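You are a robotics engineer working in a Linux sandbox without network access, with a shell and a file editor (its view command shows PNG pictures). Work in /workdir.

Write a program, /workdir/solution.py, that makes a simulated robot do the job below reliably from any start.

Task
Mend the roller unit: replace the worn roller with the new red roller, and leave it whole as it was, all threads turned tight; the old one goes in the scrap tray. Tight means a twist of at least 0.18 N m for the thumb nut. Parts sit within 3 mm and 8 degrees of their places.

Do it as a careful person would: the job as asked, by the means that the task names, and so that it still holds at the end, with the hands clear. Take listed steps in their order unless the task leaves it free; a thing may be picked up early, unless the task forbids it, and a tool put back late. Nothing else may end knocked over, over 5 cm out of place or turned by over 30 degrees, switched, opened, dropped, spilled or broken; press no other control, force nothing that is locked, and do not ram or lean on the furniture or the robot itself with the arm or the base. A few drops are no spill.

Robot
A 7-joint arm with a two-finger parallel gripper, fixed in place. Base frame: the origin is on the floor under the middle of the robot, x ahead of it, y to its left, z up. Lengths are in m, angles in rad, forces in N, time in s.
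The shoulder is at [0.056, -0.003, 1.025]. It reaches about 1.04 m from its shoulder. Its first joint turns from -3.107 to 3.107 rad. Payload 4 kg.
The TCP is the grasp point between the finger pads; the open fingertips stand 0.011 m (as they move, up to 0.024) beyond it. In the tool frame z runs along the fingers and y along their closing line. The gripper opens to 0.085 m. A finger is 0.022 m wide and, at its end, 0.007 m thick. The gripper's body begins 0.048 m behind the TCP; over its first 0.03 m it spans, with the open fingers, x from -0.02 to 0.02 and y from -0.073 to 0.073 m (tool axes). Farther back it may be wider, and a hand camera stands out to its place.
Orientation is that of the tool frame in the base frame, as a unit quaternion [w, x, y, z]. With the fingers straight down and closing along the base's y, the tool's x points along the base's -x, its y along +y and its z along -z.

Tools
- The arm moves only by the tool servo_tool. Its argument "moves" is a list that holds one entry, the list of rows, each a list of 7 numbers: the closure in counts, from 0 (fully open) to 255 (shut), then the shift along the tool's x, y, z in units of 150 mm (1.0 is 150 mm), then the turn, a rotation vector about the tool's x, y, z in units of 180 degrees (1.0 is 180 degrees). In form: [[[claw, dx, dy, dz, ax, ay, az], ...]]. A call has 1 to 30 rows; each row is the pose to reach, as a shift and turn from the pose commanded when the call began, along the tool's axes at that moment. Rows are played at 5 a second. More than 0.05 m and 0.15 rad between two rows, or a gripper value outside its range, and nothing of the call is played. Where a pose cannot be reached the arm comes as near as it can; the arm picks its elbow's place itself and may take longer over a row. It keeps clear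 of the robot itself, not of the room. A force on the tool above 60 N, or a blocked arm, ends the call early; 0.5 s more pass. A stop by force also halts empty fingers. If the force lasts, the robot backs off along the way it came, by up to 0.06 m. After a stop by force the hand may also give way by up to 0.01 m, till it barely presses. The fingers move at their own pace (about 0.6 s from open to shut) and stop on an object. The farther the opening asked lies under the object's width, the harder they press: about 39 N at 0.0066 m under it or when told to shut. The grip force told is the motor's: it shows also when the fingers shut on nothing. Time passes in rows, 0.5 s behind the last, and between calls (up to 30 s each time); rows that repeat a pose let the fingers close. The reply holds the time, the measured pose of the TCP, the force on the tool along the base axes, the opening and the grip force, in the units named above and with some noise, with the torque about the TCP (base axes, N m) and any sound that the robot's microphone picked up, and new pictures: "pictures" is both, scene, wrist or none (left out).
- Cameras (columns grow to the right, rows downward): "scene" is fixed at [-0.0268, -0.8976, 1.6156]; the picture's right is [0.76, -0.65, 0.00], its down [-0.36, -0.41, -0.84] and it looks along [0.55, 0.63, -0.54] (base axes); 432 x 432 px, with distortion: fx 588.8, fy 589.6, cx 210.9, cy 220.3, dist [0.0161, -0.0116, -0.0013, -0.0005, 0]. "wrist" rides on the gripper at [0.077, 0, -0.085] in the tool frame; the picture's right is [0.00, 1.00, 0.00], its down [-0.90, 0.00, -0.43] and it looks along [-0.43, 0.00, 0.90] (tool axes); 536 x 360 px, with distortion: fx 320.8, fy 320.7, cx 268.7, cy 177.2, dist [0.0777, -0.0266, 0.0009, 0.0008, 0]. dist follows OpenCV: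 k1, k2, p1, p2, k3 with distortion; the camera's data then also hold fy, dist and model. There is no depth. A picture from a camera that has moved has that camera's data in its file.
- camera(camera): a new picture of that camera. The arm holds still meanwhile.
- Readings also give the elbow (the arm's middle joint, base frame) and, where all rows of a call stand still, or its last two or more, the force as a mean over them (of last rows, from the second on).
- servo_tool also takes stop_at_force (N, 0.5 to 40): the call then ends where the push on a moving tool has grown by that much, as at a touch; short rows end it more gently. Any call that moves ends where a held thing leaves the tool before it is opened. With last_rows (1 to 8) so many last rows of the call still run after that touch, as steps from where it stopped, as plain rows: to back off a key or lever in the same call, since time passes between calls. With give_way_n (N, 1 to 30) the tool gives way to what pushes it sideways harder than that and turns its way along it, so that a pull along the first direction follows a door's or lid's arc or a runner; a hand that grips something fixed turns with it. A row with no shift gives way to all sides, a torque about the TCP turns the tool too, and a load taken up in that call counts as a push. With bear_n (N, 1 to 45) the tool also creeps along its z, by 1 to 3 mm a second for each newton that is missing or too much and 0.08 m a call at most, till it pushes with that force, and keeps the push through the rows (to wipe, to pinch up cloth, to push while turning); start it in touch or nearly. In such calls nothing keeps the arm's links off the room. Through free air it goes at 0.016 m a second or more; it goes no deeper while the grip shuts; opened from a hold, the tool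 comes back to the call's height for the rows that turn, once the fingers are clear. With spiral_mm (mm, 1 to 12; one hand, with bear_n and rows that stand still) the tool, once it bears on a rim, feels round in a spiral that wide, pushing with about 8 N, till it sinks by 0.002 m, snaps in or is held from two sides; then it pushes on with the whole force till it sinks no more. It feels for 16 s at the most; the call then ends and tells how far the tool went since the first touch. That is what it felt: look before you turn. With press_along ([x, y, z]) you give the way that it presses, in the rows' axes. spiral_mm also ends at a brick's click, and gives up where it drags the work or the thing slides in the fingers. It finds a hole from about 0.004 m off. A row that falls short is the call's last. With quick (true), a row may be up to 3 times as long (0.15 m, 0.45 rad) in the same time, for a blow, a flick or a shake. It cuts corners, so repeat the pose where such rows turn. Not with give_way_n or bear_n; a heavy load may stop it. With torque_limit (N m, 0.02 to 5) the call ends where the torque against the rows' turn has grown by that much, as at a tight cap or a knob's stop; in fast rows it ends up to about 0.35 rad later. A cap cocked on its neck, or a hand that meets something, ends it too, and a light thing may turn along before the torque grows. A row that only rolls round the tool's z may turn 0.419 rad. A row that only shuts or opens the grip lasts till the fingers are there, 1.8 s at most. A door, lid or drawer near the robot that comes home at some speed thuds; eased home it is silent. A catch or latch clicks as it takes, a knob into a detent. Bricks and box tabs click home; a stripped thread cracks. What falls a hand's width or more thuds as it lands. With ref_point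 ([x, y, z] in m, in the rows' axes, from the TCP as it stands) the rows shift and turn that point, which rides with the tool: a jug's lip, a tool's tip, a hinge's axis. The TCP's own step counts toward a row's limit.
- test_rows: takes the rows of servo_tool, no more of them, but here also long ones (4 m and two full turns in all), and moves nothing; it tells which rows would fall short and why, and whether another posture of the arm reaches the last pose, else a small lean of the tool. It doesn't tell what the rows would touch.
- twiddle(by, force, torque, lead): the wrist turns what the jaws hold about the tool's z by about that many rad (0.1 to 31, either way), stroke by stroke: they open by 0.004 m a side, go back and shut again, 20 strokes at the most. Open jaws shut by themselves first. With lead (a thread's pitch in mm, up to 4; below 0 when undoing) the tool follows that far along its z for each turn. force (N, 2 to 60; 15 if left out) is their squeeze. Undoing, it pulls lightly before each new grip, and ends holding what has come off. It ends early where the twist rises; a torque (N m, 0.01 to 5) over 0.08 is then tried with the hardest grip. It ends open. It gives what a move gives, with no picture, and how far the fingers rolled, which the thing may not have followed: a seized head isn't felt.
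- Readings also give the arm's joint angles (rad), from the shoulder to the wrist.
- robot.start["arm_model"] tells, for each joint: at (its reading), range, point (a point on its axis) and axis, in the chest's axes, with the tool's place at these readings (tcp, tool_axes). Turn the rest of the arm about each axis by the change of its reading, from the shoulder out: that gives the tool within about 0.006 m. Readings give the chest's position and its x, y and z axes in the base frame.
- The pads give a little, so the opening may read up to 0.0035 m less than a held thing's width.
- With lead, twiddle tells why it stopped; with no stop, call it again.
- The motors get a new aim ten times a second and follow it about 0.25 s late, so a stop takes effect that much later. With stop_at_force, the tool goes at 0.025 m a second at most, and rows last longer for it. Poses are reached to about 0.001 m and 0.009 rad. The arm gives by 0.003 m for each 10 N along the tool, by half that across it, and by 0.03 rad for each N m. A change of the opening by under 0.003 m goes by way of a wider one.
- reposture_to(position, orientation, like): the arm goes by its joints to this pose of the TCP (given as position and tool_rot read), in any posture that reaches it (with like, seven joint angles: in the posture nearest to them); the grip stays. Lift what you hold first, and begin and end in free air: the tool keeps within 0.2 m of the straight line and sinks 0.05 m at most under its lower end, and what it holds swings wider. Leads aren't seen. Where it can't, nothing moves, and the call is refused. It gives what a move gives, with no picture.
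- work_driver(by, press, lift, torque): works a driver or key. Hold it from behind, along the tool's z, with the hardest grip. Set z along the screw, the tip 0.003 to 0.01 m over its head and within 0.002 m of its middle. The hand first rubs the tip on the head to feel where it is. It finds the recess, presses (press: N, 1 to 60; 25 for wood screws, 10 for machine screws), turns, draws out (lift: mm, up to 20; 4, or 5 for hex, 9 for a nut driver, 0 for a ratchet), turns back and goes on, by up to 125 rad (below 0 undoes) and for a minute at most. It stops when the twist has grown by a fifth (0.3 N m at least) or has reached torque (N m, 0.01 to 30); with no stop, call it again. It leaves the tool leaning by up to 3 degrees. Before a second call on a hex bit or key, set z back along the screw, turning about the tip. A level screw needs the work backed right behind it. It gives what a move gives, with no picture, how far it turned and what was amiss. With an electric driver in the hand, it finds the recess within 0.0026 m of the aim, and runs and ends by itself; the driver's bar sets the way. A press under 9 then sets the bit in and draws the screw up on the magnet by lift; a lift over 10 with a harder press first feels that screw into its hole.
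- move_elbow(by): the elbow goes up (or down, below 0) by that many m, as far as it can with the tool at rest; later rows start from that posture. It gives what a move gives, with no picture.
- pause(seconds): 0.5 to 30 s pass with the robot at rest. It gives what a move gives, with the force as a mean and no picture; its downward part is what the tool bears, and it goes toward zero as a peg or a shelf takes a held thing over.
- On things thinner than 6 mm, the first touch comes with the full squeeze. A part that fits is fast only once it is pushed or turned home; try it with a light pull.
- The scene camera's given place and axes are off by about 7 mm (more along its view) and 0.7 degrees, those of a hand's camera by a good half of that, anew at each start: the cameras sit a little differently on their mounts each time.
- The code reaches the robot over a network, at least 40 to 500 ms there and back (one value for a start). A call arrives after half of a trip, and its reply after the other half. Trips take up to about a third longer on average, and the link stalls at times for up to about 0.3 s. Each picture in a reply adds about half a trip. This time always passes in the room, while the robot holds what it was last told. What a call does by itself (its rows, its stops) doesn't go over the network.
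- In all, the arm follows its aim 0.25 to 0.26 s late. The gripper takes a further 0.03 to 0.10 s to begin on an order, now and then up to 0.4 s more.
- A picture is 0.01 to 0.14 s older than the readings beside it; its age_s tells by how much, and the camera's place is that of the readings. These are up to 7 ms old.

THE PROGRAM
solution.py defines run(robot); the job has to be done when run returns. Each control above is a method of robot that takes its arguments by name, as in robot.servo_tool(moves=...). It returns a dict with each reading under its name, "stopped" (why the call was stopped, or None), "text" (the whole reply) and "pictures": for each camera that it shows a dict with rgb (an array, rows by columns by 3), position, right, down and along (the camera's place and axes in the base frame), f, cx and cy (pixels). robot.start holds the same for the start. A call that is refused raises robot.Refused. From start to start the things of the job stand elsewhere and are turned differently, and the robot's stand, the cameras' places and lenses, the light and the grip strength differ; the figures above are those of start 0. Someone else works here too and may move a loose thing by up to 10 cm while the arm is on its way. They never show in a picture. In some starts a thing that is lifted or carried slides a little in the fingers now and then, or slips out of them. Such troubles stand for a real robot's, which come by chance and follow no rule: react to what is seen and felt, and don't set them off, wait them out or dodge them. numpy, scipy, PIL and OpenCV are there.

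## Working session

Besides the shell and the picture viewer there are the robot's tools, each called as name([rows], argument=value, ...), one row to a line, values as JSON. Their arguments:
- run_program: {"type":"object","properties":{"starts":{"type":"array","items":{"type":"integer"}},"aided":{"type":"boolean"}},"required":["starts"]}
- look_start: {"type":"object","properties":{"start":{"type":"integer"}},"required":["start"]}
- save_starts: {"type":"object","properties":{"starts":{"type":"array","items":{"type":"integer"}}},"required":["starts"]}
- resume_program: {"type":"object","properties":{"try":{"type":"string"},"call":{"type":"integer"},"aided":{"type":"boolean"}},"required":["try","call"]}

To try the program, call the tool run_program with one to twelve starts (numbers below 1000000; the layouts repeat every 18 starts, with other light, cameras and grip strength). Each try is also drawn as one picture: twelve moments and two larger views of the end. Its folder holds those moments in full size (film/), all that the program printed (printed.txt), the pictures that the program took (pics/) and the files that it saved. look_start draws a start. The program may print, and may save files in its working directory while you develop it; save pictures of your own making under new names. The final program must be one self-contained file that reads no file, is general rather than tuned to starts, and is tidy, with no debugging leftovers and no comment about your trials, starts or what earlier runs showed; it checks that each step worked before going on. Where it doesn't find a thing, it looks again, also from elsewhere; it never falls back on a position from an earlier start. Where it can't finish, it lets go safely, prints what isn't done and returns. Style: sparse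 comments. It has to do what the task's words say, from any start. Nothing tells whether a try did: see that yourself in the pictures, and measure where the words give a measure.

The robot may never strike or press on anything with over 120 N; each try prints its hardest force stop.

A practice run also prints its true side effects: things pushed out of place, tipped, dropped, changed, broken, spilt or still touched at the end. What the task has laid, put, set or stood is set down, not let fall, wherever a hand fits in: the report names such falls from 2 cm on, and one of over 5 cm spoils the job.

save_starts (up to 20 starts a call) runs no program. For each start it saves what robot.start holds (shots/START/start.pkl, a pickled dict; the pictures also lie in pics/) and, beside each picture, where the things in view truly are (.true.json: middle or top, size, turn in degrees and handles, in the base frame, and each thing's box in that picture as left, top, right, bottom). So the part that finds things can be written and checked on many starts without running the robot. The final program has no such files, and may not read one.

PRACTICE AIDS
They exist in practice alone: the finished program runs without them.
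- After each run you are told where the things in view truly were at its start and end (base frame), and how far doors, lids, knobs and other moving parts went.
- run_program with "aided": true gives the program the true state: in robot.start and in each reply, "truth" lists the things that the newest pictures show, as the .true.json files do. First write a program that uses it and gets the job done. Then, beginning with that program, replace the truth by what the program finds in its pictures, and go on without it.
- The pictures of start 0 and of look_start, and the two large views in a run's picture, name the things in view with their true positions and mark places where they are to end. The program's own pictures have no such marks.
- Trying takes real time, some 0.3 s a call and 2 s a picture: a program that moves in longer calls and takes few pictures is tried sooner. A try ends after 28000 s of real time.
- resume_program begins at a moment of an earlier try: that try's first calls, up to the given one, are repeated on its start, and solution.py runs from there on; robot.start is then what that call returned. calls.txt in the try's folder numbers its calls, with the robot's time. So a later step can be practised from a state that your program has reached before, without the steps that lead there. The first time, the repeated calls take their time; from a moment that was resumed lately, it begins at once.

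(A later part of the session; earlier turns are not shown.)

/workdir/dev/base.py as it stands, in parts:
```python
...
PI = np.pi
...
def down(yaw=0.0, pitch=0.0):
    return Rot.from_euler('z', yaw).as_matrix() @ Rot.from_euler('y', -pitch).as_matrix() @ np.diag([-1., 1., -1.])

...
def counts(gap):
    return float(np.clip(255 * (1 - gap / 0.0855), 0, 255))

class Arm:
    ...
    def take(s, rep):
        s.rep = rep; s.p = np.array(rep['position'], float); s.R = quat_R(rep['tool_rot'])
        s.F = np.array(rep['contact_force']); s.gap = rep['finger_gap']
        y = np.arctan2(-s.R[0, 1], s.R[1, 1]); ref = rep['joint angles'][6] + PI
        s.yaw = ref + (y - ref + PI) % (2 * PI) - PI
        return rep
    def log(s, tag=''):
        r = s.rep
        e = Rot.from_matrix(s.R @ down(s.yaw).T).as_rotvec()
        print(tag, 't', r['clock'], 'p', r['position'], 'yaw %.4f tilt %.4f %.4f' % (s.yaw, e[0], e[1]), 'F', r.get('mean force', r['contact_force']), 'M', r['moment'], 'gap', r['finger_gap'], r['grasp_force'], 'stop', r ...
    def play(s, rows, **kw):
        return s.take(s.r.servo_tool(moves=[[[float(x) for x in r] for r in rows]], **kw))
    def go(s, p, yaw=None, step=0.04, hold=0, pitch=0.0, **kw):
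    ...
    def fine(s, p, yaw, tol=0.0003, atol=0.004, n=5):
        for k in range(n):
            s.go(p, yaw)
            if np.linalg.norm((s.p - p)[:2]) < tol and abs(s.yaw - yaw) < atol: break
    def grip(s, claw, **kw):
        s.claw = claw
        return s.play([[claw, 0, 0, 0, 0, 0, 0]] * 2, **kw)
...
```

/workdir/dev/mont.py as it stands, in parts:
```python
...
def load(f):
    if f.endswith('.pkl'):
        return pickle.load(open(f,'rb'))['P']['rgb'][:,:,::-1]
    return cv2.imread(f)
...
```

View /tmp/b.png

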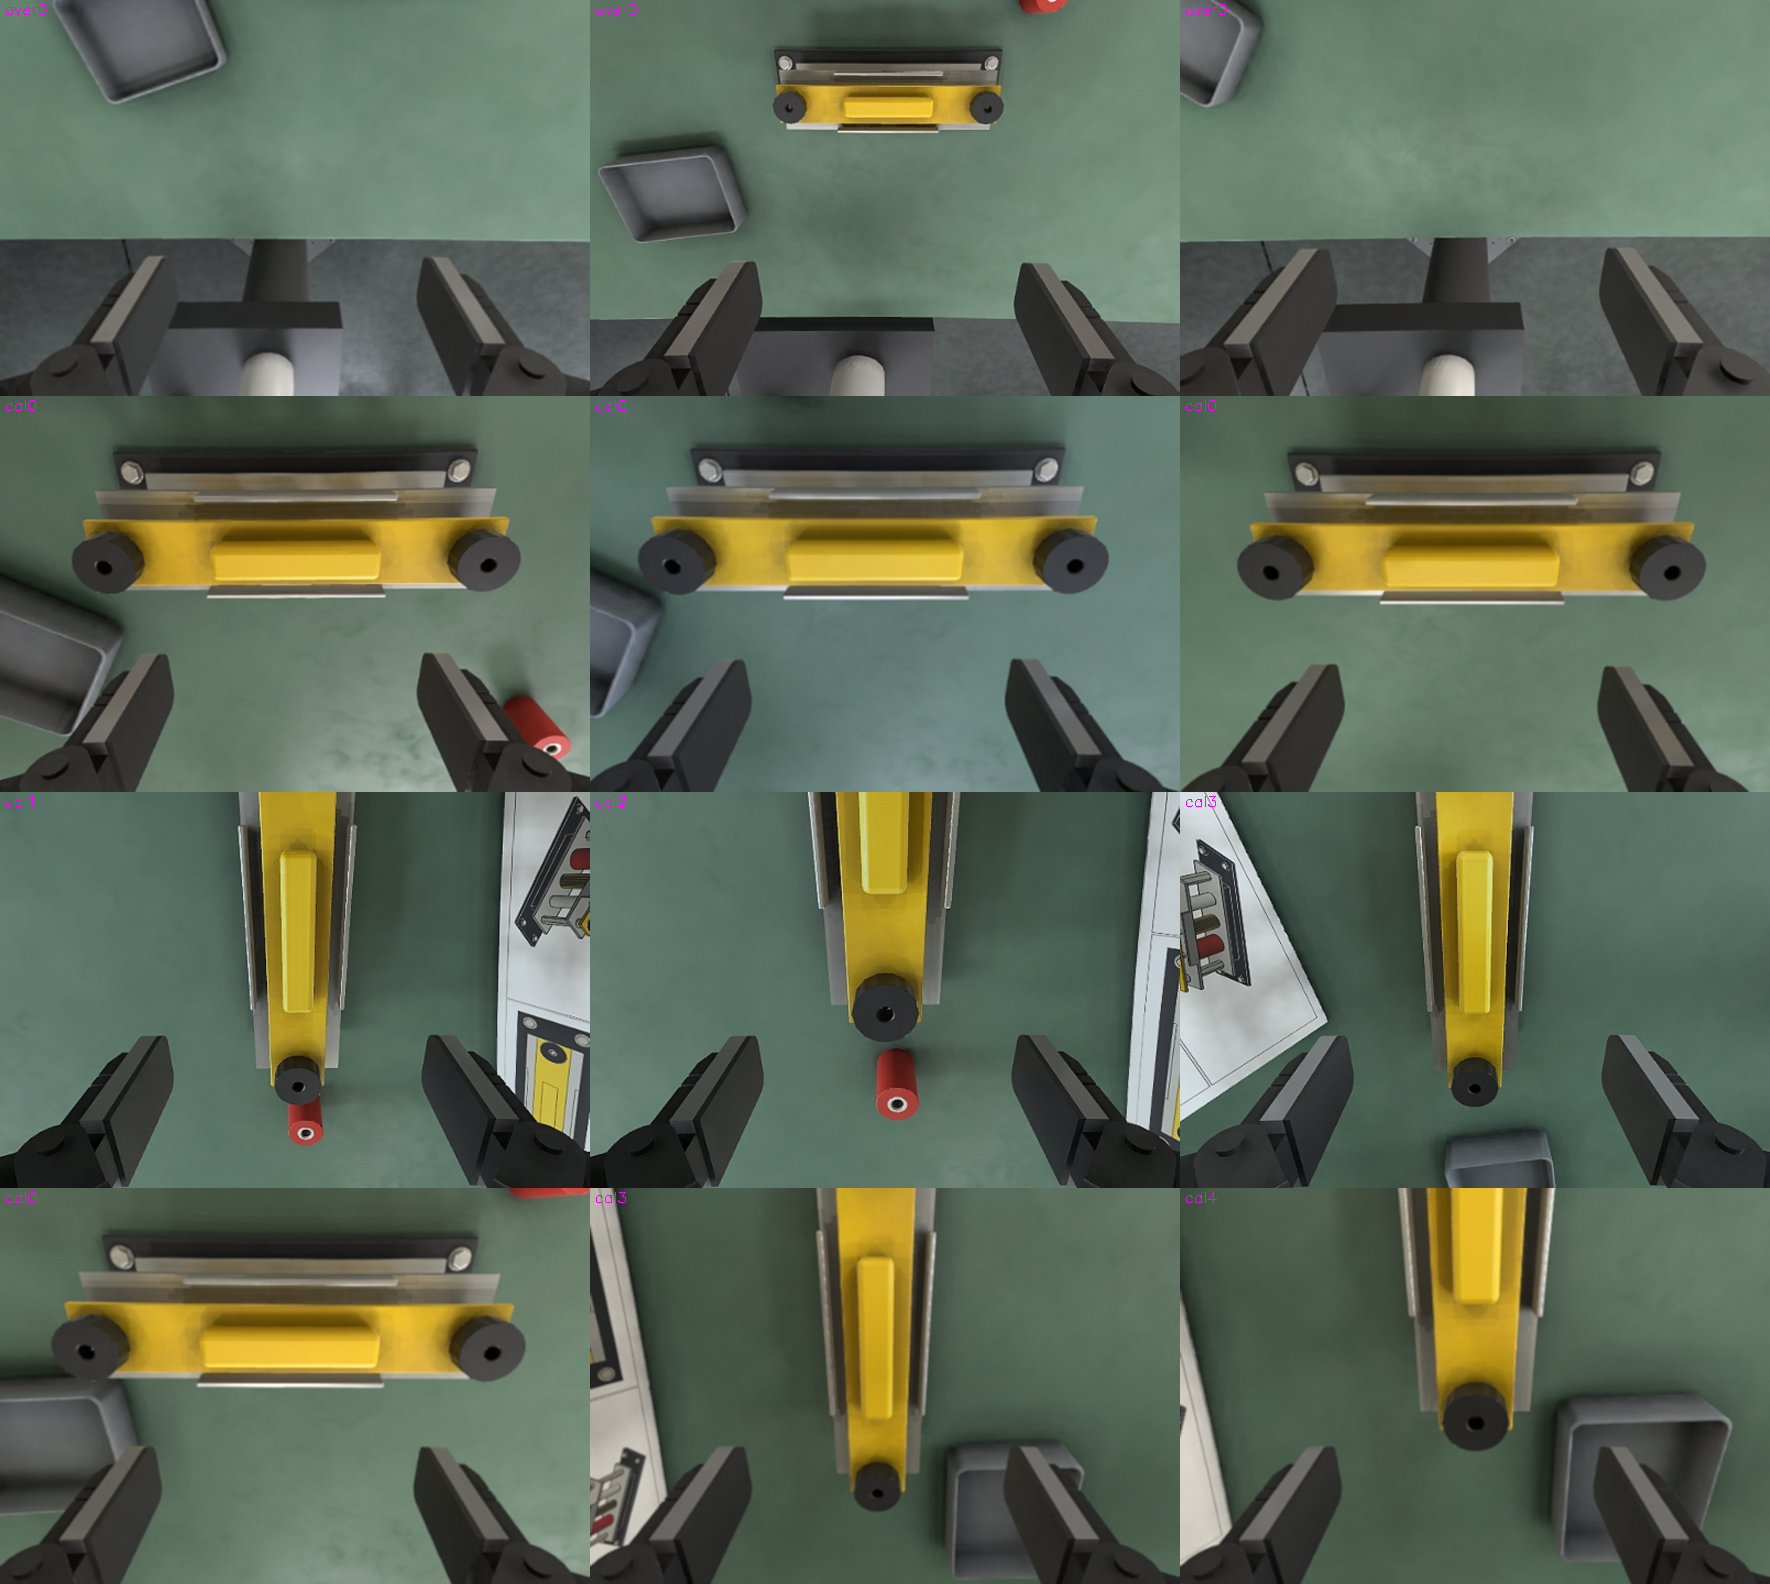

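```bash
cd /workdir/dev && cat > e5.py <<'EOF'
import time
def run(robot):
    t0 = time.time()
    a = Arm(robot); Y = PI / 2
    T = {t['name']: t for t in robot.start['truth']}
    c = np.array(T['top plate']['centre']); c[2] = 0.74
    red = np.array(T['red roller']['centre'])
    key = (round(c[0], 2), round(c[1], 2))
    OFF = {(0.66, -0.05): 0.0, (0.56, -0.2): 0.0006, (0.71, 0.0): 0.0012, (0.66, -0.1): 0.0018}[key]
    out = open('log.txt', 'w'); import sys; real = sys.stdout; sys.stdout = out
    cnt = [0]
    def pic(name):
        cnt[0] += 1; a.pic('%03d_%s' % (cnt[0], name)); out.flush()
        return pickle.load(open('%03d_%s.pkl' % (cnt[0], name), 'rb'))['truth']
    R = down(Y); q = Rot.from_matrix(R).as_quat()
    a.take(robot.reposture_to(position=[0.6, 0.05, 1.12], orientation=[float(x) for x in (q[3], q[0], q[1], q[2])], like=[0, 0.4, 0, 1.2, 0, 1.5, -1.57])); a.log('rep')
    pic('overA'); a.go([c[0] - 0.05, c[1] - 0.2, 1.1], Y, hold=1); pic('overB'); a.go([c[0] - 0.05, c[1] + 0.35, 1.1], Y, hold=1); tr = pic('overC')
    tray = [t for t in tr if t['name'] == 'unit scrap'][0]['top']
    a.go(c + [0, -0.05, 0.2], Y, hold=1); pic('cal'); a.go(c + [0, 0.088, 0.165], Y, hold=1); pic('cal')
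    a.go(c + [-0.02, 0, 0.19], PI, hold=1); pic('cal'); a.go(c + [0, -0.088, 0.165], 1.5 * PI, hold=1); pic('cal')
    def up(z=0.91):
        if a.p[2] < z - 0.003: a.go([a.p[0], a.p[1], z])
    def roll(by, claw, step=0.41, pre=0, dz=0, **kw):
        k = int(np.ceil(abs(by) / step)); a.claw = claw
        a.play([[claw, 0, 0, 0, 0, 0, 0]] * pre + [[claw, 0, 0, dz * (i + 1) / k / 0.15, 0, 0, -by * (i + 1) / k / PI] for i in range(k)], **kw)
    where = {}
    NAME = dict(nut='thumb nut', sle='spacer sleeve', gua='finger guard', pla='top plate', col='thrust collar', wor='worn roller', red='red roller')
    H = dict(nut=0.028, sle=0.027, gua=0.031, pla=0.022, col=0.026, wor=0.052, red=0.052)
    OPEN = dict(nut=0.04, sle=0.03, gua=0.034, pla=0.07, col=0.03, wor=0.046, red=0.046)
    def put(name, xy, z0=0.74):
        zt = z0 + H[name[:3]]
        a.go([xy[0], xy[1], a.p[2]], Y); a.go([xy[0], xy[1], zt + 0.006], Y)
        where[name] = np.array([a.p[0], a.p[1]])
        if a.gap < 0.005: a.log('LOST ' + name); a.grip(counts(0.085)); up(0.95); pic('lost_' + name); a.pic('lostscene_%d' % cnt[0], 'scene'); return
        a.go([xy[0], xy[1], zt - 0.006], Y, step=0.0015, stop_at_force=3); a.log('put ' + name)
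        a.grip(counts(OPEN[name[:3]])); up()
    def get(name, xy, z0, look=False):
        k = name[:3]; z = z0 + H[k]; xy = np.array(xy[:2]); yaw = Y
        a.claw = counts(OPEN[k])
        if look:
            for it in range(3):
                a.go([xy[0], xy[1], 0.93], Y, hold=1); tr = [t for t in pic('far_' + name) if t['name'] == NAME[k] and t['foot_top_z'][0] < 0.75]
                if not tr: xy = xy + [0.03, 0.03]; continue
                t = min(tr, key=lambda t: np.linalg.norm(t['centre'][:2] - xy)); print('truth', t)
                if np.linalg.norm(t['centre'][:2] - xy) > 0.0012:
                    print('MOVED', name, xy); xy = np.array(t['centre'][:2])
                    if k in ('gua', 'pla'): yaw = np.radians(t['yaw'] % 180)
                else: break
            if k in ('nut', 'red') and abs(xy[0] - c[0]) < 0.075: yaw = PI if xy[0] > c[0] else 2 * PI - 0.1
        a.go([xy[0], xy[1], a.p[2]], yaw); a.go([xy[0], xy[1], z + 0.03], yaw, hold=1); tr = pic('above_' + name)
        if look:
            t = min([t for t in tr if t['name'] == NAME[k]] or [dict(centre=[*xy, 0])], key=lambda t: np.linalg.norm(t['centre'][:2] - xy))
            if np.linalg.norm(t['centre'][:2] - xy) > 0.003:
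                print('MOVED LATE', name, t); up(); return get(name, t['centre'], z0, True)
        a.fine([xy[0], xy[1], z], yaw, tol=0.0005, n=3); a.log('at ' + name)
        a.grip(255); a.log('gripped')
        top = 0.865 + H[k] if not look else z + 0.03
        a.go([xy[0], xy[1], top], yaw, step=0.008, hold=1); a.log('lifted'); pic('held_' + name)
    def fit(name, dy, z0, ztop):
        k = name[:3]; h = H[k]
        for attempt in range(3):
            up(0.867 + h); xy = c[:2] + [0, dy + OFF]
            a.go([*xy, a.p[2]], Y); a.fine([*xy, ztop + 0.005 + h], Y, tol=0.0004, n=4); a.log('over ' + name); pic('over_' + name)
            if a.gap > 0.005: break
            print('LOST', name); a.grip(0); up(0.96); tr = pic('lost_' + name); a.pic('lostscene_%d' % cnt[0], 'scene')
            print([t for t in tr if t['name'] == NAME[k]])
            get(name, (where[name] + xy) / 2, 0.74, True)
        a.go([*xy, z0 + h - 0.004], Y, step=0.002, stop_at_force=6); a.log('down ' + name + ' short %.4f' % (a.p[2] - z0 - h))
        if a.p[2] - z0 - h > 0.0025 and k != 'nut':
            pic('stuck_' + name)
            a.play([[255, 0, 0, 0, 0, 0, 0]] * 2, bear_n=8, spiral_mm=3); a.log('spiral short %.4f' % (a.p[2] - z0 - h)); print(a.rep['text'][-300:])
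            if a.p[2] - z0 - h > 0.0025:
                a.go([a.p[0], a.p[1], z0 + h - 0.004], Y, step=0.002, stop_at_force=8); a.log('down2 short %.4f' % (a.p[2] - z0 - h))
        if k == 'nut': return
        a.grip(counts(OPEN[k])); a.go(a.p + [0, 0, 0.03], hold=1); print([t for t in pic('seated_' + name) if t['name'] == NAME[k]]); up()
    def undo(dy):
        n = c + [0, dy, 0.137]; y0 = 0.4
        a.claw = counts(0.04); a.go(n + [0, 0, 0.025], y0); a.fine(n, y0, tol=0.0005, n=3)
        for s in range(12):
            roll(5.2, 255, pre=1); a.log('undo')
            if s >= 6:
                a.go(a.p + [0, 0, 0.003], hold=2); a.log('pull')
                if a.rep['mean force'][2] > -1.5: break
            roll(y0 - a.yaw, counts(0.038), pre=1); n[2] += 0.00083; a.go(n, y0)
        a.go(a.p + [0, 0, 0.012], hold=1); pic('held_nut')
    def doup(dy, own):
        n = c + [0, dy, 0.137]; y0 = 5.6
        a.go(a.p - [0, 0, 0.0015]); a.log('press')
        roll(0.4 - a.yaw, 255, torque_limit=0.15); a.log('first')
        up_z = a.p[2]
        for s in range(12):
            z = a.p[2]
            if s < 2:
                a.go(a.p + [0, 0, 0.0025], hold=2); a.log('pull')
                if a.rep['mean force'][2] > -1.5:
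                    roll(y0 - a.yaw, 255); a.go([n[0], n[1], a.p[2]], y0); a.go(a.p - [0, 0, 0.008], step=0.001, stop_at_force=3); a.log('touch again'); a.go(a.p - [0, 0, 0.0015]); a.log('press')
                    roll(-5.2, 255, torque_limit=0.15); a.log('again'); continue
            if not own and s == 6:
                a.take(robot.twiddle(by=20, force=12, torque=0.3, lead=1.0)); print(a.rep['text']); a.claw = counts(0.04); break
            roll(y0 - a.yaw, counts(0.038), pre=1); a.go([n[0], n[1], max(n[2], z - 0.0008)], y0)
            roll(-5.2, counts(0.0252), pre=1, torque_limit=0.12); a.log('doup')
            if a.rep['stopped']: break
        print([t for t in pic('run_down') if t['name'] == 'thumb nut'])
        roll(3.5 - a.yaw, counts(0.038), pre=1); a.go(n, 3.5); a.grip(255); a.log('regrip')
        for i in range(25):
            roll(-0.02, 255); a.log('  inc')
            if abs(a.rep['moment'][2]) > 0.4: break
        a.grip(counts(0.04)); up(); print([t for t in pic('tight') if t['name'] == 'thumb nut'])
    try:
        spot = dict(nutA=(-0.09, 0.10), nutB=(-0.09, -0.10), sleeveA=(-0.09, 0.05), sleeveB=(-0.09, -0.05), collar=(-0.09, 0), guard=(-0.15, -0.02), plate=(-0.225, -0.02))
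        spot = {k: c[:2] + v for k, v in spot.items()}
        undo(0.088); up(); put('nutA', spot['nutA'])
        undo(-0.088); up(); put('nutB', spot['nutB'])
        for name, dy, z0 in (('guard', 0, 0.845), ('sleeveA', 0.088, 0.831), ('sleeveB', -0.088, 0.831), ('plate', 0, 0.826), ('collar', 0.044, 0.816)):
            get(name, c[:2] + [0, dy], z0); put(name, spot[name])
        get('worn', c[:2] + [0, 0.044], 0.766); put('worn', tray[:2], 0.744); up(0.95); pic('tray')
        where['red'] = red[:2]
        for name, dy, z0, zt in (('red', 0.044, 0.766, 0.836), ('collar', 0.044, 0.816, 0.836), ('plate', 0, 0.826, 0.859), ('sleeveA', 0.088, 0.831, 0.859), ('sleeveB', -0.088, 0.831, 0.859), ('guard', 0, 0.845, 0.859)):
            get(name, where[name], 0.74, True); fit(name, dy, z0, zt)
        for name, dy in (('nutA', 0.088), ('nutB', -0.088)):
            get(name, where[name], 0.74, True); Y = 5.6; fit(name, dy, 0.849, 0.859); Y = PI / 2; doup(dy, name == 'nutA')
    finally:
        sys.stdout = real; out.close(); print('wall', time.time() - t0)
EOF
cat base.py e5.py > ../solution.py
```

```text
(no output)
```

run_program(starts=[3,5,7,17], aided=true)

```text
start 3: the program crashed; ended at 9486 s after 10121 calls; force stops 1, the hardest at 72 N; side effects: none; picture: runs/006_start3/film.png
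truly, at the start (base frame, m): red roller middle [0.669, -0.258, 0.765], turned 137.0 degrees; knurled roller middle [0.66, -0.05, 0.791], turned -90.0 degrees; guide roller middle [0.66, -0.094, 0.791], turned -90.0 degrees; top plate middle [0.66, -0.05, 0.834], turned -90.0 degrees; finger guard middle [0.66, -0.05, 0.855], turned -90.0 degrees; thumb nut middle [0.66, 0.038, 0.857], turned -90.0 degrees; thumb nut middle [0.66, -0.138, 0.857], turned -90.0 degrees; worn roller middle [0.66, -0.006, 0.791], turned -90.0 degrees; unit scrap top [0.627, 0.278, 0.744], turned -81.0 degrees; scrap tray middle [0.627, 0.278, 0.759], turned -81.0 degrees
truly, at the end (base frame, m): red roller middle [0.66, -0.006, 0.791], turned 46.0 degrees; knurled roller middle [0.66, -0.05, 0.791], turned -90.0 degrees; guide roller middle [0.66, -0.094, 0.791], turned -90.0 degrees; thrust collar middle [0.66, -0.006, 0.82], turned -91.0 degrees; top plate middle [0.66, -0.049, 0.834], turned -90.0 degrees; finger guard middle [0.509, -0.07, 0.75], turned -90.0 degrees; spacer sleeve middle [0.66, 0.038, 0.838], turned -91.0 degrees; spacer sleeve middle [0.674, -0.037, 0.839], turned 96.0 degrees; thumb nut middle [0.57, 0.05, 0.748], turned -94.0 degrees; thumb nut middle [0.57, -0.15, 0.748], turned -99.0 degrees; worn roller middle [0.628, 0.279, 0.769], turned -90.0 degrees; unit scrap top [0.627, 0.278, 0.744], turned -81.0 degrees; scrap tray middle [0.627, 0.278, 0.759], turned -81.0 degrees; roller unit leaflet middle [0.933, -0.12, 0.873], turned -77.0 degrees
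                                          ~~~^^^^^^^^^^^^^^^^^^^^^^^^^^^^^
  File "solution.py", line 113, in get
    print('MOVED LATE', name, t); up(); return get(name, t['centre'], z0, True)
                                               ~~~^^^^^^^^^^^^^^^^^^^^^^^^^^^^^
  File "solution.py", line 113, in get
    print('MOVED LATE', name, t); up(); return get(name, t['centre'], z0, True)
                                               ~~~^^^^^^^^^^^^^^^^^^^^^^^^^^^^^
  [Previous line repeated 980 more times]
  File "solution.py", line 101, in get
    a.go([xy[0], xy[1], 0.93], Y, hold=1); tr = [t for t in pic('far_' + name) if t['name'] == NAME[k] and t['foot_top_z'][0] < 0.75]
                                                            ~~~^^^^^^^^^^^^^^^
  File "solution.py", line 72, in pic
    cnt[0] += 1; a.pic('%03d_%s' % (cnt[0], name)); out.flush()
                 ~~~~~^^^^^^^^^^^^^^^^^^^^^^^^^^^^
  File "solution.py", line 55, in pic
    rep = s.r.camera(camera=cam)
           ~~~~~~~~~~~~^^
                                                                                                                                 ~~~~~~~~~~^^^^^^^^^^^^^^^
    im = _open_core(fp, filename, prefix, formats)
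    im = factory(fp, filename)
    self._open()
    ~~~~~~~~~~^^
    self.png: PngStream | None = PngStream(self.fp)
                                 ~~~~~~~~~^^^^^^^^^
    super().__init__(fp)
    ~~~~~~~~~~~~~~~~^^^^
RecursionError: maximum recursion depth exceeded

start 5: the program crashed; ended at 9271 s after 10062 calls; force stops 2, the hardest at 82 N; side effects: none; picture: runs/006_start5/film.png
truly, at the start (base frame, m): red roller middle [0.639, -0.355, 0.765], turned 155.0 degrees; knurled roller middle [0.56, -0.2, 0.791], turned -90.0 degrees; guide roller middle [0.56, -0.244, 0.791], turned -90.0 degrees; top plate middle [0.56, -0.2, 0.834], turned -90.0 degrees; finger guard middle [0.56, -0.2, 0.855], turned -90.0 degrees; thumb nut middle [0.56, -0.112, 0.857], turned -90.0 degrees; thumb nut middle [0.56, -0.288, 0.857], turned -90.0 degrees; worn roller middle [0.56, -0.156, 0.791], turned -90.0 degrees; unit scrap top [0.436, 0.008, 0.744], turned -87.0 degrees; scrap tray middle [0.436, 0.008, 0.759], turned -87.0 degrees
truly, at the end (base frame, m): red roller middle [0.56, -0.156, 0.791], turned 155.0 degrees; knurled roller middle [0.56, -0.2, 0.791], turned -90.0 degrees; guide roller middle [0.56, -0.244, 0.791], turned -90.0 degrees; thrust collar middle [0.56, -0.155, 0.82], turned -89.0 degrees; thrust collar middle [0.56, -0.2, 0.82], turned -90.0 degrees; thrust collar middle [0.56, -0.244, 0.82], turned -90.0 degrees; top plate middle [0.481, -0.258, 0.806], turned -21.0 degrees; finger guard middle [0.475, -0.313, 0.847], turned 16.0 degrees; spacer sleeve middle [0.47, -0.15, 0.747], turned -90.0 degrees; thumb nut middle [0.47, -0.098, 0.748], turned -90.0 degrees; thumb nut middle [0.56, -0.288, 0.863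], turned -100.0 degrees; worn roller middle [0.435, 0.008, 0.769], turned -90.0 degrees; unit scrap top [0.436, 0.008, 0.744], turned -87.0 degrees; scrap tray middle [0.436, 0.008, 0.759], turned -87.0 degrees; roller unit leaflet middle [0.851, -0.137, 0.873], turned -97.0 degrees
                                          ~~~^^^^^^^^^^^^^^^^^^^^^^^^^^^^^
  File "solution.py", line 113, in get
    print('MOVED LATE', name, t); up(); return get(name, t['centre'], z0, True)
                                               ~~~^^^^^^^^^^^^^^^^^^^^^^^^^^^^^
  File "solution.py", line 113, in get
    print('MOVED LATE', name, t); up(); return get(name, t['centre'], z0, True)
                                               ~~~^^^^^^^^^^^^^^^^^^^^^^^^^^^^^
  [Previous line repeated 981 more times]
  File "solution.py", line 101, in get
    a.go([xy[0], xy[1], 0.93], Y, hold=1); tr = [t for t in pic('far_' + name) if t['name'] == NAME[k] and t['foot_top_z'][0] < 0.75]
                                                            ~~~^^^^^^^^^^^^^^^
  File "solution.py", line 72, in pic
    cnt[0] += 1; a.pic('%03d_%s' % (cnt[0], name)); out.flush()
                 ~~~~~^^^^^^^^^^^^^^^^^^^^^^^^^^^^
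  File "solution.py", line 55, in pic
    rep = s.r.camera(camera=cam)
           ~~~~~~~~~~~~^^
                                                                                                                                 ~~~~~~~~~~^^^^^^^^^^^^^^^
    im = _open_core(fp, filename, prefix, formats)
    im = factory(fp, filename)
    self._open()
    ~~~~~~~~~~^^
    self.png: PngStream | None = PngStream(self.fp)
                                 ~~~~~~~~~^^^^^^^^^
    super().__init__(fp)
    ~~~~~~~~~~~~~~~~^^^^
RecursionError: maximum recursion depth exceeded

start 7: the program crashed; ended at 10947 s after 10038 calls; force stops 6, the hardest at 86 N; side effects: none; picture: runs/006_start7/film.png
truly, at the start (base frame, m): red roller middle [0.725, -0.272, 0.765], turned -75.0 degrees; knurled roller middle [0.71, 0.0, 0.791], turned -90.0 degrees; guide roller middle [0.71, -0.044, 0.791], turned -90.0 degrees; top plate middle [0.71, 0.0, 0.834], turned -90.0 degrees; finger guard middle [0.71, 0.0, 0.855], turned -90.0 degrees; spacer sleeve middle [0.71, 0.088, 0.838], turned -90.0 degrees; spacer sleeve middle [0.71, -0.088, 0.838], turned -90.0 degrees; thumb nut middle [0.71, 0.088, 0.857], turned -90.0 degrees; thumb nut middle [0.71, -0.088, 0.857], turned -90.0 degrees; worn roller middle [0.71, 0.044, 0.791], turned -90.0 degrees; unit scrap top [0.737, 0.358, 0.744], turned -107.0 degrees
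truly, at the end (base frame, m): red roller middle [0.767, 0.07, 0.756], turned 5.0 degrees; knurled roller middle [0.71, 0.0, 0.791], turned -90.0 degrees; guide roller middle [0.71, -0.044, 0.791], turned -90.0 degrees; thrust collar middle [0.711, 0.044, 0.82], turned -108.0 degrees; thrust collar middle [0.71, 0.0, 0.82], turned -90.0 degrees; thrust collar middle [0.71, -0.044, 0.82], turned -90.0 degrees; top plate middle [0.64, 0.039, 0.807], turned -144.0 degrees; finger guard middle [0.635, 0.041, 0.845], turned -148.0 degrees; spacer sleeve middle [0.618, -0.051, 0.747], turned -90.0 degrees; thumb nut middle [0.71, 0.088, 0.863], turned 147.0 degrees; thumb nut middle [0.62, -0.101, 0.748], turned -89.0 degrees; worn roller middle [0.71, 0.044, 0.791], turned -91.0 degrees; unit scrap top [0.737, 0.358, 0.744], turned -107.0 degrees; roller unit leaflet middle [0.931, -0.077, 0.873], turned -103.0 degrees; scrap tray middle [0.737, 0.358, 0.759], turned -107.0 degrees
                                          ~~~^^^^^^^^^^^^^^^^^^^^^^^^^^^^^
  File "solution.py", line 113, in get
    print('MOVED LATE', name, t); up(); return get(name, t['centre'], z0, True)
                                               ~~~^^^^^^^^^^^^^^^^^^^^^^^^^^^^^
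  File "solution.py", line 113, in get
    print('MOVED LATE', name, t); up(); return get(name, t['centre'], z0, True)
                                               ~~~^^^^^^^^^^^^^^^^^^^^^^^^^^^^^
  [Previous line repeated 981 more times]
  File "solution.py", line 101, in get
    a.go([xy[0], xy[1], 0.93], Y, hold=1); tr = [t for t in pic('far_' + name) if t['name'] == NAME[k] and t['foot_top_z'][0] < 0.75]
                                                            ~~~^^^^^^^^^^^^^^^
  File "solution.py", line 72, in pic
    cnt[0] += 1; a.pic('%03d_%s' % (cnt[0], name)); out.flush()
                 ~~~~~^^^^^^^^^^^^^^^^^^^^^^^^^^^^
  File "solution.py", line 55, in pic
    rep = s.r.camera(camera=cam)
           ~~~~~~~~~~~~^^
                                                                                                                                 ~~~~~~~~~~^^^^^^^^^^^^^^^
    im = _open_core(fp, filename, prefix, formats)
    im = factory(fp, filename)
    self._open()
    ~~~~~~~~~~^^
    self.png: PngStream | None = PngStream(self.fp)
                                 ~~~~~~~~~^^^^^^^^^
    super().__init__(fp)
    ~~~~~~~~~~~~~~~~^^^^
RecursionError: maximum recursion depth exceeded

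start 17: the program crashed; ended at 9941 s after 8366 calls; force stops 3, the hardest at 81 N; side effects: none; picture: runs/006_start17/film.png
truly, at the start (base frame, m): red roller middle [0.522, -0.375, 0.765], turned -32.0 degrees; knurled roller middle [0.66, -0.1, 0.791], turned -90.0 degrees; guide roller middle [0.66, -0.144, 0.791], turned -90.0 degrees; top plate middle [0.66, -0.1, 0.834], turned -90.0 degrees; finger guard middle [0.66, -0.1, 0.855], turned -90.0 degrees; thumb nut middle [0.66, -0.012, 0.857], turned -90.0 degrees; thumb nut middle [0.66, -0.188, 0.857], turned -90.0 degrees; worn roller middle [0.66, -0.056, 0.791], turned -90.0 degrees; unit scrap top [0.62, 0.2, 0.744], turned -97.0 degrees
truly, at the end (base frame, m): red roller middle [0.66, -0.055, 0.791], turned -33.0 degrees; knurled roller middle [0.66, -0.1, 0.791], turned -90.0 degrees; guide roller middle [0.66, -0.144, 0.791], turned -90.0 degrees; thrust collar middle [0.558, -0.1, 0.744], turned -106.0 degrees; thrust collar middle [0.66, -0.1, 0.82], turned -90.0 degrees; thrust collar middle [0.66, -0.144, 0.82], turned -90.0 degrees; top plate middle [0.58, -0.161, 0.807], turned -19.0 degrees; finger guard middle [0.579, -0.225, 0.85], turned 25.0 degrees; spacer sleeve middle [0.571, -0.049, 0.747], turned -91.0 degrees; thumb nut middle [0.569, 0.0, 0.748], turned -98.0 degrees; thumb nut middle [0.66, -0.188, 0.863], turned 120.0 degrees; worn roller middle [0.62, 0.201, 0.769], turned -90.0 degrees; unit scrap top [0.62, 0.2, 0.744], turned -97.0 degrees; roller unit leaflet middle [0.918, -0.154, 0.873], turned -102.0 degrees; scrap tray middle [0.62, 0.2, 0.759], turned -97.0 degrees
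                                          ~~~^^^^^^^^^^^^^^^^^^^^^^^^^^^^^
  File "solution.py", line 113, in get
    print('MOVED LATE', name, t); up(); return get(name, t['centre'], z0, True)
                                               ~~~^^^^^^^^^^^^^^^^^^^^^^^^^^^^^
  File "solution.py", line 113, in get
    print('MOVED LATE', name, t); up(); return get(name, t['centre'], z0, True)
                                               ~~~^^^^^^^^^^^^^^^^^^^^^^^^^^^^^
  [Previous line repeated 980 more times]
  File "solution.py", line 101, in get
    a.go([xy[0], xy[1], 0.93], Y, hold=1); tr = [t for t in pic('far_' + name) if t['name'] == NAME[k] and t['foot_top_z'][0] < 0.75]
                                                            ~~~^^^^^^^^^^^^^^^
  File "solution.py", line 72, in pic
    cnt[0] += 1; a.pic('%03d_%s' % (cnt[0], name)); out.flush()
                 ~~~~~^^^^^^^^^^^^^^^^^^^^^^^^^^^^
  File "solution.py", line 55, in pic
    rep = s.r.camera(camera=cam)
           ~~~~~~~~~~~~^^
                                                                                                                                 ~~~~~~~~~~^^^^^^^^^^^^^^^
    im = _open_core(fp, filename, prefix, formats)
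    im = factory(fp, filename)
    self._open()
    ~~~~~~~~~~^^
    self.png: PngStream | None = PngStream(self.fp)
                                 ~~~~~~~~~^^^^^^^^^
    super().__init__(fp)
    ~~~~~~~~~~~~~~~~^^^^
RecursionError: maximum recursion depth exceeded
```

```bash
cd /workdir; df -h . | tail -1
for s in 3 5 7 17; do R=runs/006_start$s; for f in $R/*.pkl; do b=$(basename $f); n=${b%%_*}; case $n in lostscene) ;; *) [ $((10#$n)) -gt 70 ] && rm $f;; esac; done; ls $R/pics | sort -n | tail -n +300 | sed "s|^|$R/pics/|" | xargs rm -f; done; df -h . | tail -1
grep -v "^MOVED LATE" runs/006_start3/log.txt | head -110 | sed -E 's/ tilt [^F]*F/ F/; s/stopped in row ([0-9]+): the force on the tool changed.*/TOUCH/' | cut -c1-170 | awk 'NR<24 || /short|LOST|MOVED|truth|^\[|over|lifted/'
```

```text
/dev/vda        252G   13G   69G  16% /
/dev/vda        252G  1.8G   80G   3% /
rep t 12.6 p [0.5996, 0.0498, 1.1198] yaw 1.5736 F [0.8, 1.0, 0.1] M [-0.03, 0.0, 0.04] gap 0.0851 0.2 stop None
undo t 46.0 p [0.66, 0.0383, 0.8783] yaw 5.6080 F [-0.9, -0.5, 4.7] M [0.04, 0.01, -0.03] gap 0.0273 28.9 stop None
undo t 57.5 p [0.6601, 0.038, 0.8784] yaw 5.6106 F [-3.1, 0.5, -0.1] M [0.02, 0.08, -0.03] gap 0.0274 28.3 stop None
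undo t 69.5 p [0.6594, 0.0385, 0.879] yaw 5.6106 F [-0.9, 3.6, 0.0] M [0.05, 0.01, -0.02] gap 0.0282 28.9 stop None
undo t 81.3 p [0.6595, 0.0388, 0.8799] yaw 5.6087 F [1.0, 2.5, 1.7] M [-0.04, 0.04, -0.01] gap 0.0277 28.9 stop None
undo t 93.2 p [0.6603, 0.0381, 0.8811] yaw 5.6087 F [-2.5, 4.2, 1.4] M [0.04, 0.11, 0.04] gap 0.0267 28.7 stop None
undo t 105.7 p [0.6598, 0.0384, 0.8818] yaw 5.6150 F [-2.2, 3.3, -0.1] M [0.05, -0.01, -0.04] gap 0.0275 28.9 stop None
undo t 117.5 p [0.6597, 0.0388, 0.8826] yaw 5.6106 F [-5.4, 3.3, 0.5] M [-0.03, 0.05, -0.01] gap 0.0281 28.9 stop None
pull t 118.7 p [0.6597, 0.0388, 0.8827] yaw 5.6106 F [-3.03, 2.52, -5.32] M [0.14, -0.07, 0.03] gap 0.0281 28.9 stop None
undo t 131.2 p [0.6609, 0.0379, 0.8831] yaw 5.6087 F [-2.3, -0.4, 0.3] M [0.02, 0.05, 0.01] gap 0.0272 29.2 stop None
pull t 132.4 p [0.6606, 0.038, 0.8854] yaw 5.6043 F [-0.16, 0.26, -0.03] M [-0.02, 0.0, -0.02] gap 0.0272 29.0 stop None
put nutA t 144.4 p [0.5703, 0.0501, 0.7697] yaw 1.5708 F [-0.5, -0.2, -0.5] M [-0.01, -0.05, -0.02] gap 0.0272 28.9 stop TOUCH
undo t 158.4 p [0.6595, -0.1375, 0.8752] yaw 5.5998 F [1.3, 0.9, 0.1] M [0.2, -0.08, 0.05] gap 0.027 29.2 stop None
undo t 170.5 p [0.6592, -0.1371, 0.8804] yaw 5.6043 F [-4.3, 4.2, 1.4] M [-0.05, -0.01, 0.0] gap 0.0269 28.8 stop None
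undo t 182.8 p [0.6598, -0.1375, 0.8794] yaw 5.6087 F [-0.9, 3.6, 0.7] M [0.0, 0.05, -0.01] gap 0.0275 28.9 stop None
undo t 195.6 p [0.6598, -0.1377, 0.8815] yaw 5.6043 F [-1.2, 2.1, 2.9] M [-0.01, 0.14, -0.02] gap 0.0281 28.5 stop None
undo t 207.4 p [0.6603, -0.1381, 0.8814] yaw 5.6087 F [1.7, -1.8, -0.2] M [-0.11, -0.16, 0.06] gap 0.0268 28.6 stop None
undo t 219.3 p [0.6597, -0.1375, 0.8817] yaw 5.6106 F [2.0, 2.3, 0.7] M [0.05, 0.02, 0.02] gap 0.0272 29.0 stop None
undo t 231.2 p [0.6599, -0.1377, 0.8825] yaw 5.6024 F [-0.3, 1.7, 3.1] M [-0.02, -0.04, 0.01] gap 0.0282 28.8 stop None
pull t 232.3 p [0.6598, -0.1376, 0.8825] yaw 5.5998 F [1.43, 0.91, -3.32] M [-0.03, -0.05, 0.04] gap 0.0282 29.1 stop None
undo t 245.4 p [0.6595, -0.1378, 0.8823] yaw 5.6043 F [-0.7, 0.6, 0.7] M [0.05, 0.03, 0.0] gap 0.0276 28.6 stop None
pull t 246.6 p [0.66, -0.1368, 0.8853] yaw 5.6024 F [-0.04, 0.21, -0.16] M [0.0, -0.03, 0.01] gap 0.0276 28.6 stop None
put nutB t 260.8 p [0.5697, -0.1508, 0.7677] yaw 1.5694 F [-0.1, -0.3, -0.5] M [-0.03, 0.0, -0.02] gap 0.0276 29.0 stop TOUCH
lifted t 271.7 p [0.6592, -0.0491, 0.8954] yaw 1.5680 F [0.6, -0.2, -0.6] M [-0.01, 0.0, -0.02] gap 0.0157 29.2 stop None
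lifted t 286.1 p [0.6601, 0.0385, 0.893] yaw 1.5722 F [-0.5, -0.5, 0.1] M [-0.01, 0.03, -0.03] gap 0.0154 29.1 stop None
lifted t 299.4 p [0.6613, -0.1364, 0.892] yaw 1.5708 F [-0.4, 0.5, -0.2] M [-0.03, 0.03, 0.02] gap 0.0154 29.1 stop None
lifted t 314.2 p [0.6612, -0.05, 0.8871] yaw 1.5722 F [-0.6, 1.1, -1.2] M [0.01, -0.01, 0.02] gap 0.0557 28.3 stop None
lifted t 330.9 p [0.6585, -0.005, 0.8903] yaw 1.5680 F [0.5, -0.9, 0.0] M [0.01, 0.0, -0.03] gap 0.017 28.0 stop None
lifted t 346.6 p [0.6611, -0.0055, 0.9166] yaw 1.5694 F [-0.2, 0.2, 0.8] M [-0.05, 0.01, 0.0] gap 0.0314 28.5 stop None
truth {'name': 'red roller', 'centre': [0.669, -0.258, 0.765], 'size': [0.032, 0.031, 0.05], 'yaw': 137.0, 'tilt': 0, 'foot_top_z': [0.74, 0.79]}
lifted t 370.8 p [0.6708, -0.2591, 0.8213] yaw 3.1476 F [0.3, -0.1, -0.5] M [-0.02, 0.02, 0.0] gap 0.0321 28.8 stop None
over red t 378.5 p [0.6603, -0.0067, 0.8923] yaw 1.5765 F [-0.4, 0.7, -0.7] M [0.0, -0.02, -0.02] gap 0.0321 28.2 stop None
down red short 0.0003 t 388.1 p [0.66, -0.0073, 0.8183] yaw 1.5680 F [-0.5, 0.2, 0.0] M [0.0, 0.02, 0.03] gap 0.0316 28.5 stop TOUCH
[{'name': 'red roller', 'centre': [0.66, -0.006, 0.791], 'size': [0.032, 0.031, 0.05], 'yaw': 46.0, 'tilt': 0, 'foot_top_z': [0.766, 0.816]}]
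truth {'name': 'thrust collar', 'centre': [0.57, -0.05, 0.744], 'size': [0.018, 0.017, 0.009], 'yaw': -90.0, 'tilt': 0, 'foot_top_z': [0.74, 0.749]}
MOVED collar [ 0.5718 -0.049 ]
truth {'name': 'thrust collar', 'centre': [0.57, -0.05, 0.744], 'size': [0.018, 0.017, 0.009], 'yaw': -90.0, 'tilt': 0, 'foot_top_z': [0.74, 0.749]}
lifted t 401.0 p [0.5705, -0.0496, 0.7954] yaw 1.5680 F [-0.2, 0.1, -0.1] M [0.02, -0.01, 0.02] gap 0.0176 28.9 stop None
over collar t 405.4 p [0.6599, -0.006, 0.8677] yaw 1.5680 F [0.7, 0.4, 0.1] M [-0.02, -0.01, 0.01] gap 0.0176 28.9 stop None
down collar short -0.0002 t 409.1 p [0.6596, -0.0061, 0.8418] yaw 1.5680 F [0.4, 1.1, 4.9] M [0.1, 0.03, -0.02] gap 0.0176 29.1 stop None
[{'name': 'thrust collar', 'centre': [0.66, -0.006, 0.82], 'size': [0.018, 0.017, 0.009], 'yaw': -91.0, 'tilt': 0, 'foot_top_z': [0.816, 0.825]}, {'name': 'thrust collar'
truth {'name': 'top plate', 'centre': [0.436, -0.069, 0.748], 'size': [0.204, 0.056, 0.017], 'yaw': -89.0, 'tilt': 0, 'foot_top_z': [0.74, 0.757]}
MOVED plate [ 0.4343 -0.0719]
truth {'name': 'top plate', 'centre': [0.436, -0.069, 0.748], 'size': [0.204, 0.056, 0.017], 'yaw': -89.0, 'tilt': 0, 'foot_top_z': [0.74, 0.757]}
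lifted t 423.7 p [0.4363, -0.0694, 0.7926] yaw 1.5878 F [-0.4, 0.5, -2.2] M [0.03, -0.01, -0.01] gap 0.0566 29.0 stop None
over plate t 430.0 p [0.6601, -0.0501, 0.8853] yaw 1.5680 F [0.3, -0.6, -1.6] M [0.01, -0.01, 0.0] gap 0.0566 29.6 stop None
down plate short -0.0001 t 435.1 p [0.6606, -0.0493, 0.8479] yaw 1.5722 F [-0.6, 1.2, 0.6] M [0.02, 0.0, 0.0] gap 0.0561 28.2 stop TOUCH
[{'name': 'top plate', 'centre': [0.661, -0.049, 0.834], 'size': [0.204, 0.056, 0.017], 'yaw': -90.0, 'tilt': 0, 'foot_top_z': [0.826, 0.843]}]
truth {'name': 'spacer sleeve', 'centre': [0.57, -0.001, 0.747], 'size': [0.016, 0.015, 0.014], 'yaw': -90.0, 'tilt': 0, 'foot_top_z': [0.74, 0.754]}
MOVED sleeveA [ 0.568  -0.0014]
truth {'name': 'spacer sleeve', 'centre': [0.57, -0.001, 0.747], 'size': [0.016, 0.015, 0.014], 'yaw': -90.0, 'tilt': 0, 'foot_top_z': [0.74, 0.754]}
lifted t 448.4 p [0.5658, -0.001, 0.7817] yaw 1.5723 F [-20.4, -0.5, 7.8] M [-0.14, -1.67, -0.12] gap 0.0152 28.9 stop None
over sleeveA t 454.0 p [0.6603, 0.0372, 0.892] yaw 1.5708 F [-0.4, 0.3, 0.4] M [-0.02, 0.02, 0.0] gap 0.0152 28.9 stop None
down sleeveA short 0.0074 t 458.3 p [0.66, 0.0376, 0.8654] yaw 1.5708 F [-0.3, -0.4, 0.3] M [0.0, 0.01, -0.04] gap 0.0152 28.7 stop TOUCH
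spiral short 0.0069 t 465.6 p [0.6589, 0.0378, 0.8649] yaw 1.5708 F [-1.55, 0.63, 7.34] M [-0.01, -0.02, 0.0] gap 0.0152 29.2 stop stopped in row 2: it sank and bears aga
down2 short 0.0068 t 467.1 p [0.6593, 0.0379, 0.8648] yaw 1.5708 F [-0.3, -0.2, 0.5] M [0.02, 0.0, -0.01] gap 0.0152 28.7 stop TOUCH
[{'name': 'spacer sleeve', 'centre': [0.659, 0.038, 0.838], 'size': [0.016, 0.015, 0.014], 'yaw': -90.0, 'tilt': 0, 'foot_top_z': [0.831, 0.845]}]
truth {'name': 'spacer sleeve', 'centre': [0.572, -0.099, 0.747], 'size': [0.016, 0.015, 0.014], 'yaw': -89.0, 'tilt': 0, 'foot_top_z': [0.74, 0.754]}
MOVED sleeveB [ 0.5699 -0.0998]
truth {'name': 'spacer sleeve', 'centre': [0.572, -0.099, 0.747], 'size': [0.016, 0.015, 0.014], 'yaw': -89.0, 'tilt': 0, 'foot_top_z': [0.74, 0.754]}
lifted t 481.0 p [0.5665, -0.0995, 0.7816] yaw 1.5695 F [-28.2, -2.9, 12.6] M [0.29, -2.35, -0.05] gap 0.0154 28.7 stop None
over sleeveB t 487.1 p [0.661, -0.1379, 0.8918] yaw 1.5680 F [0.3, -0.1, 0.6] M [-0.01, 0.03, 0.03] gap 0.0001 23.1 stop None
LOST sleeveB
[{'name': 'spacer sleeve', 'centre': [0.66, 0.038, 0.838], 'size': [0.016, 0.015, 0.014], 'yaw': -91.0, 'tilt': 0, 'foot_top_z': [0.831, 0.845]}, {'name': 'spacer sleeve'
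```

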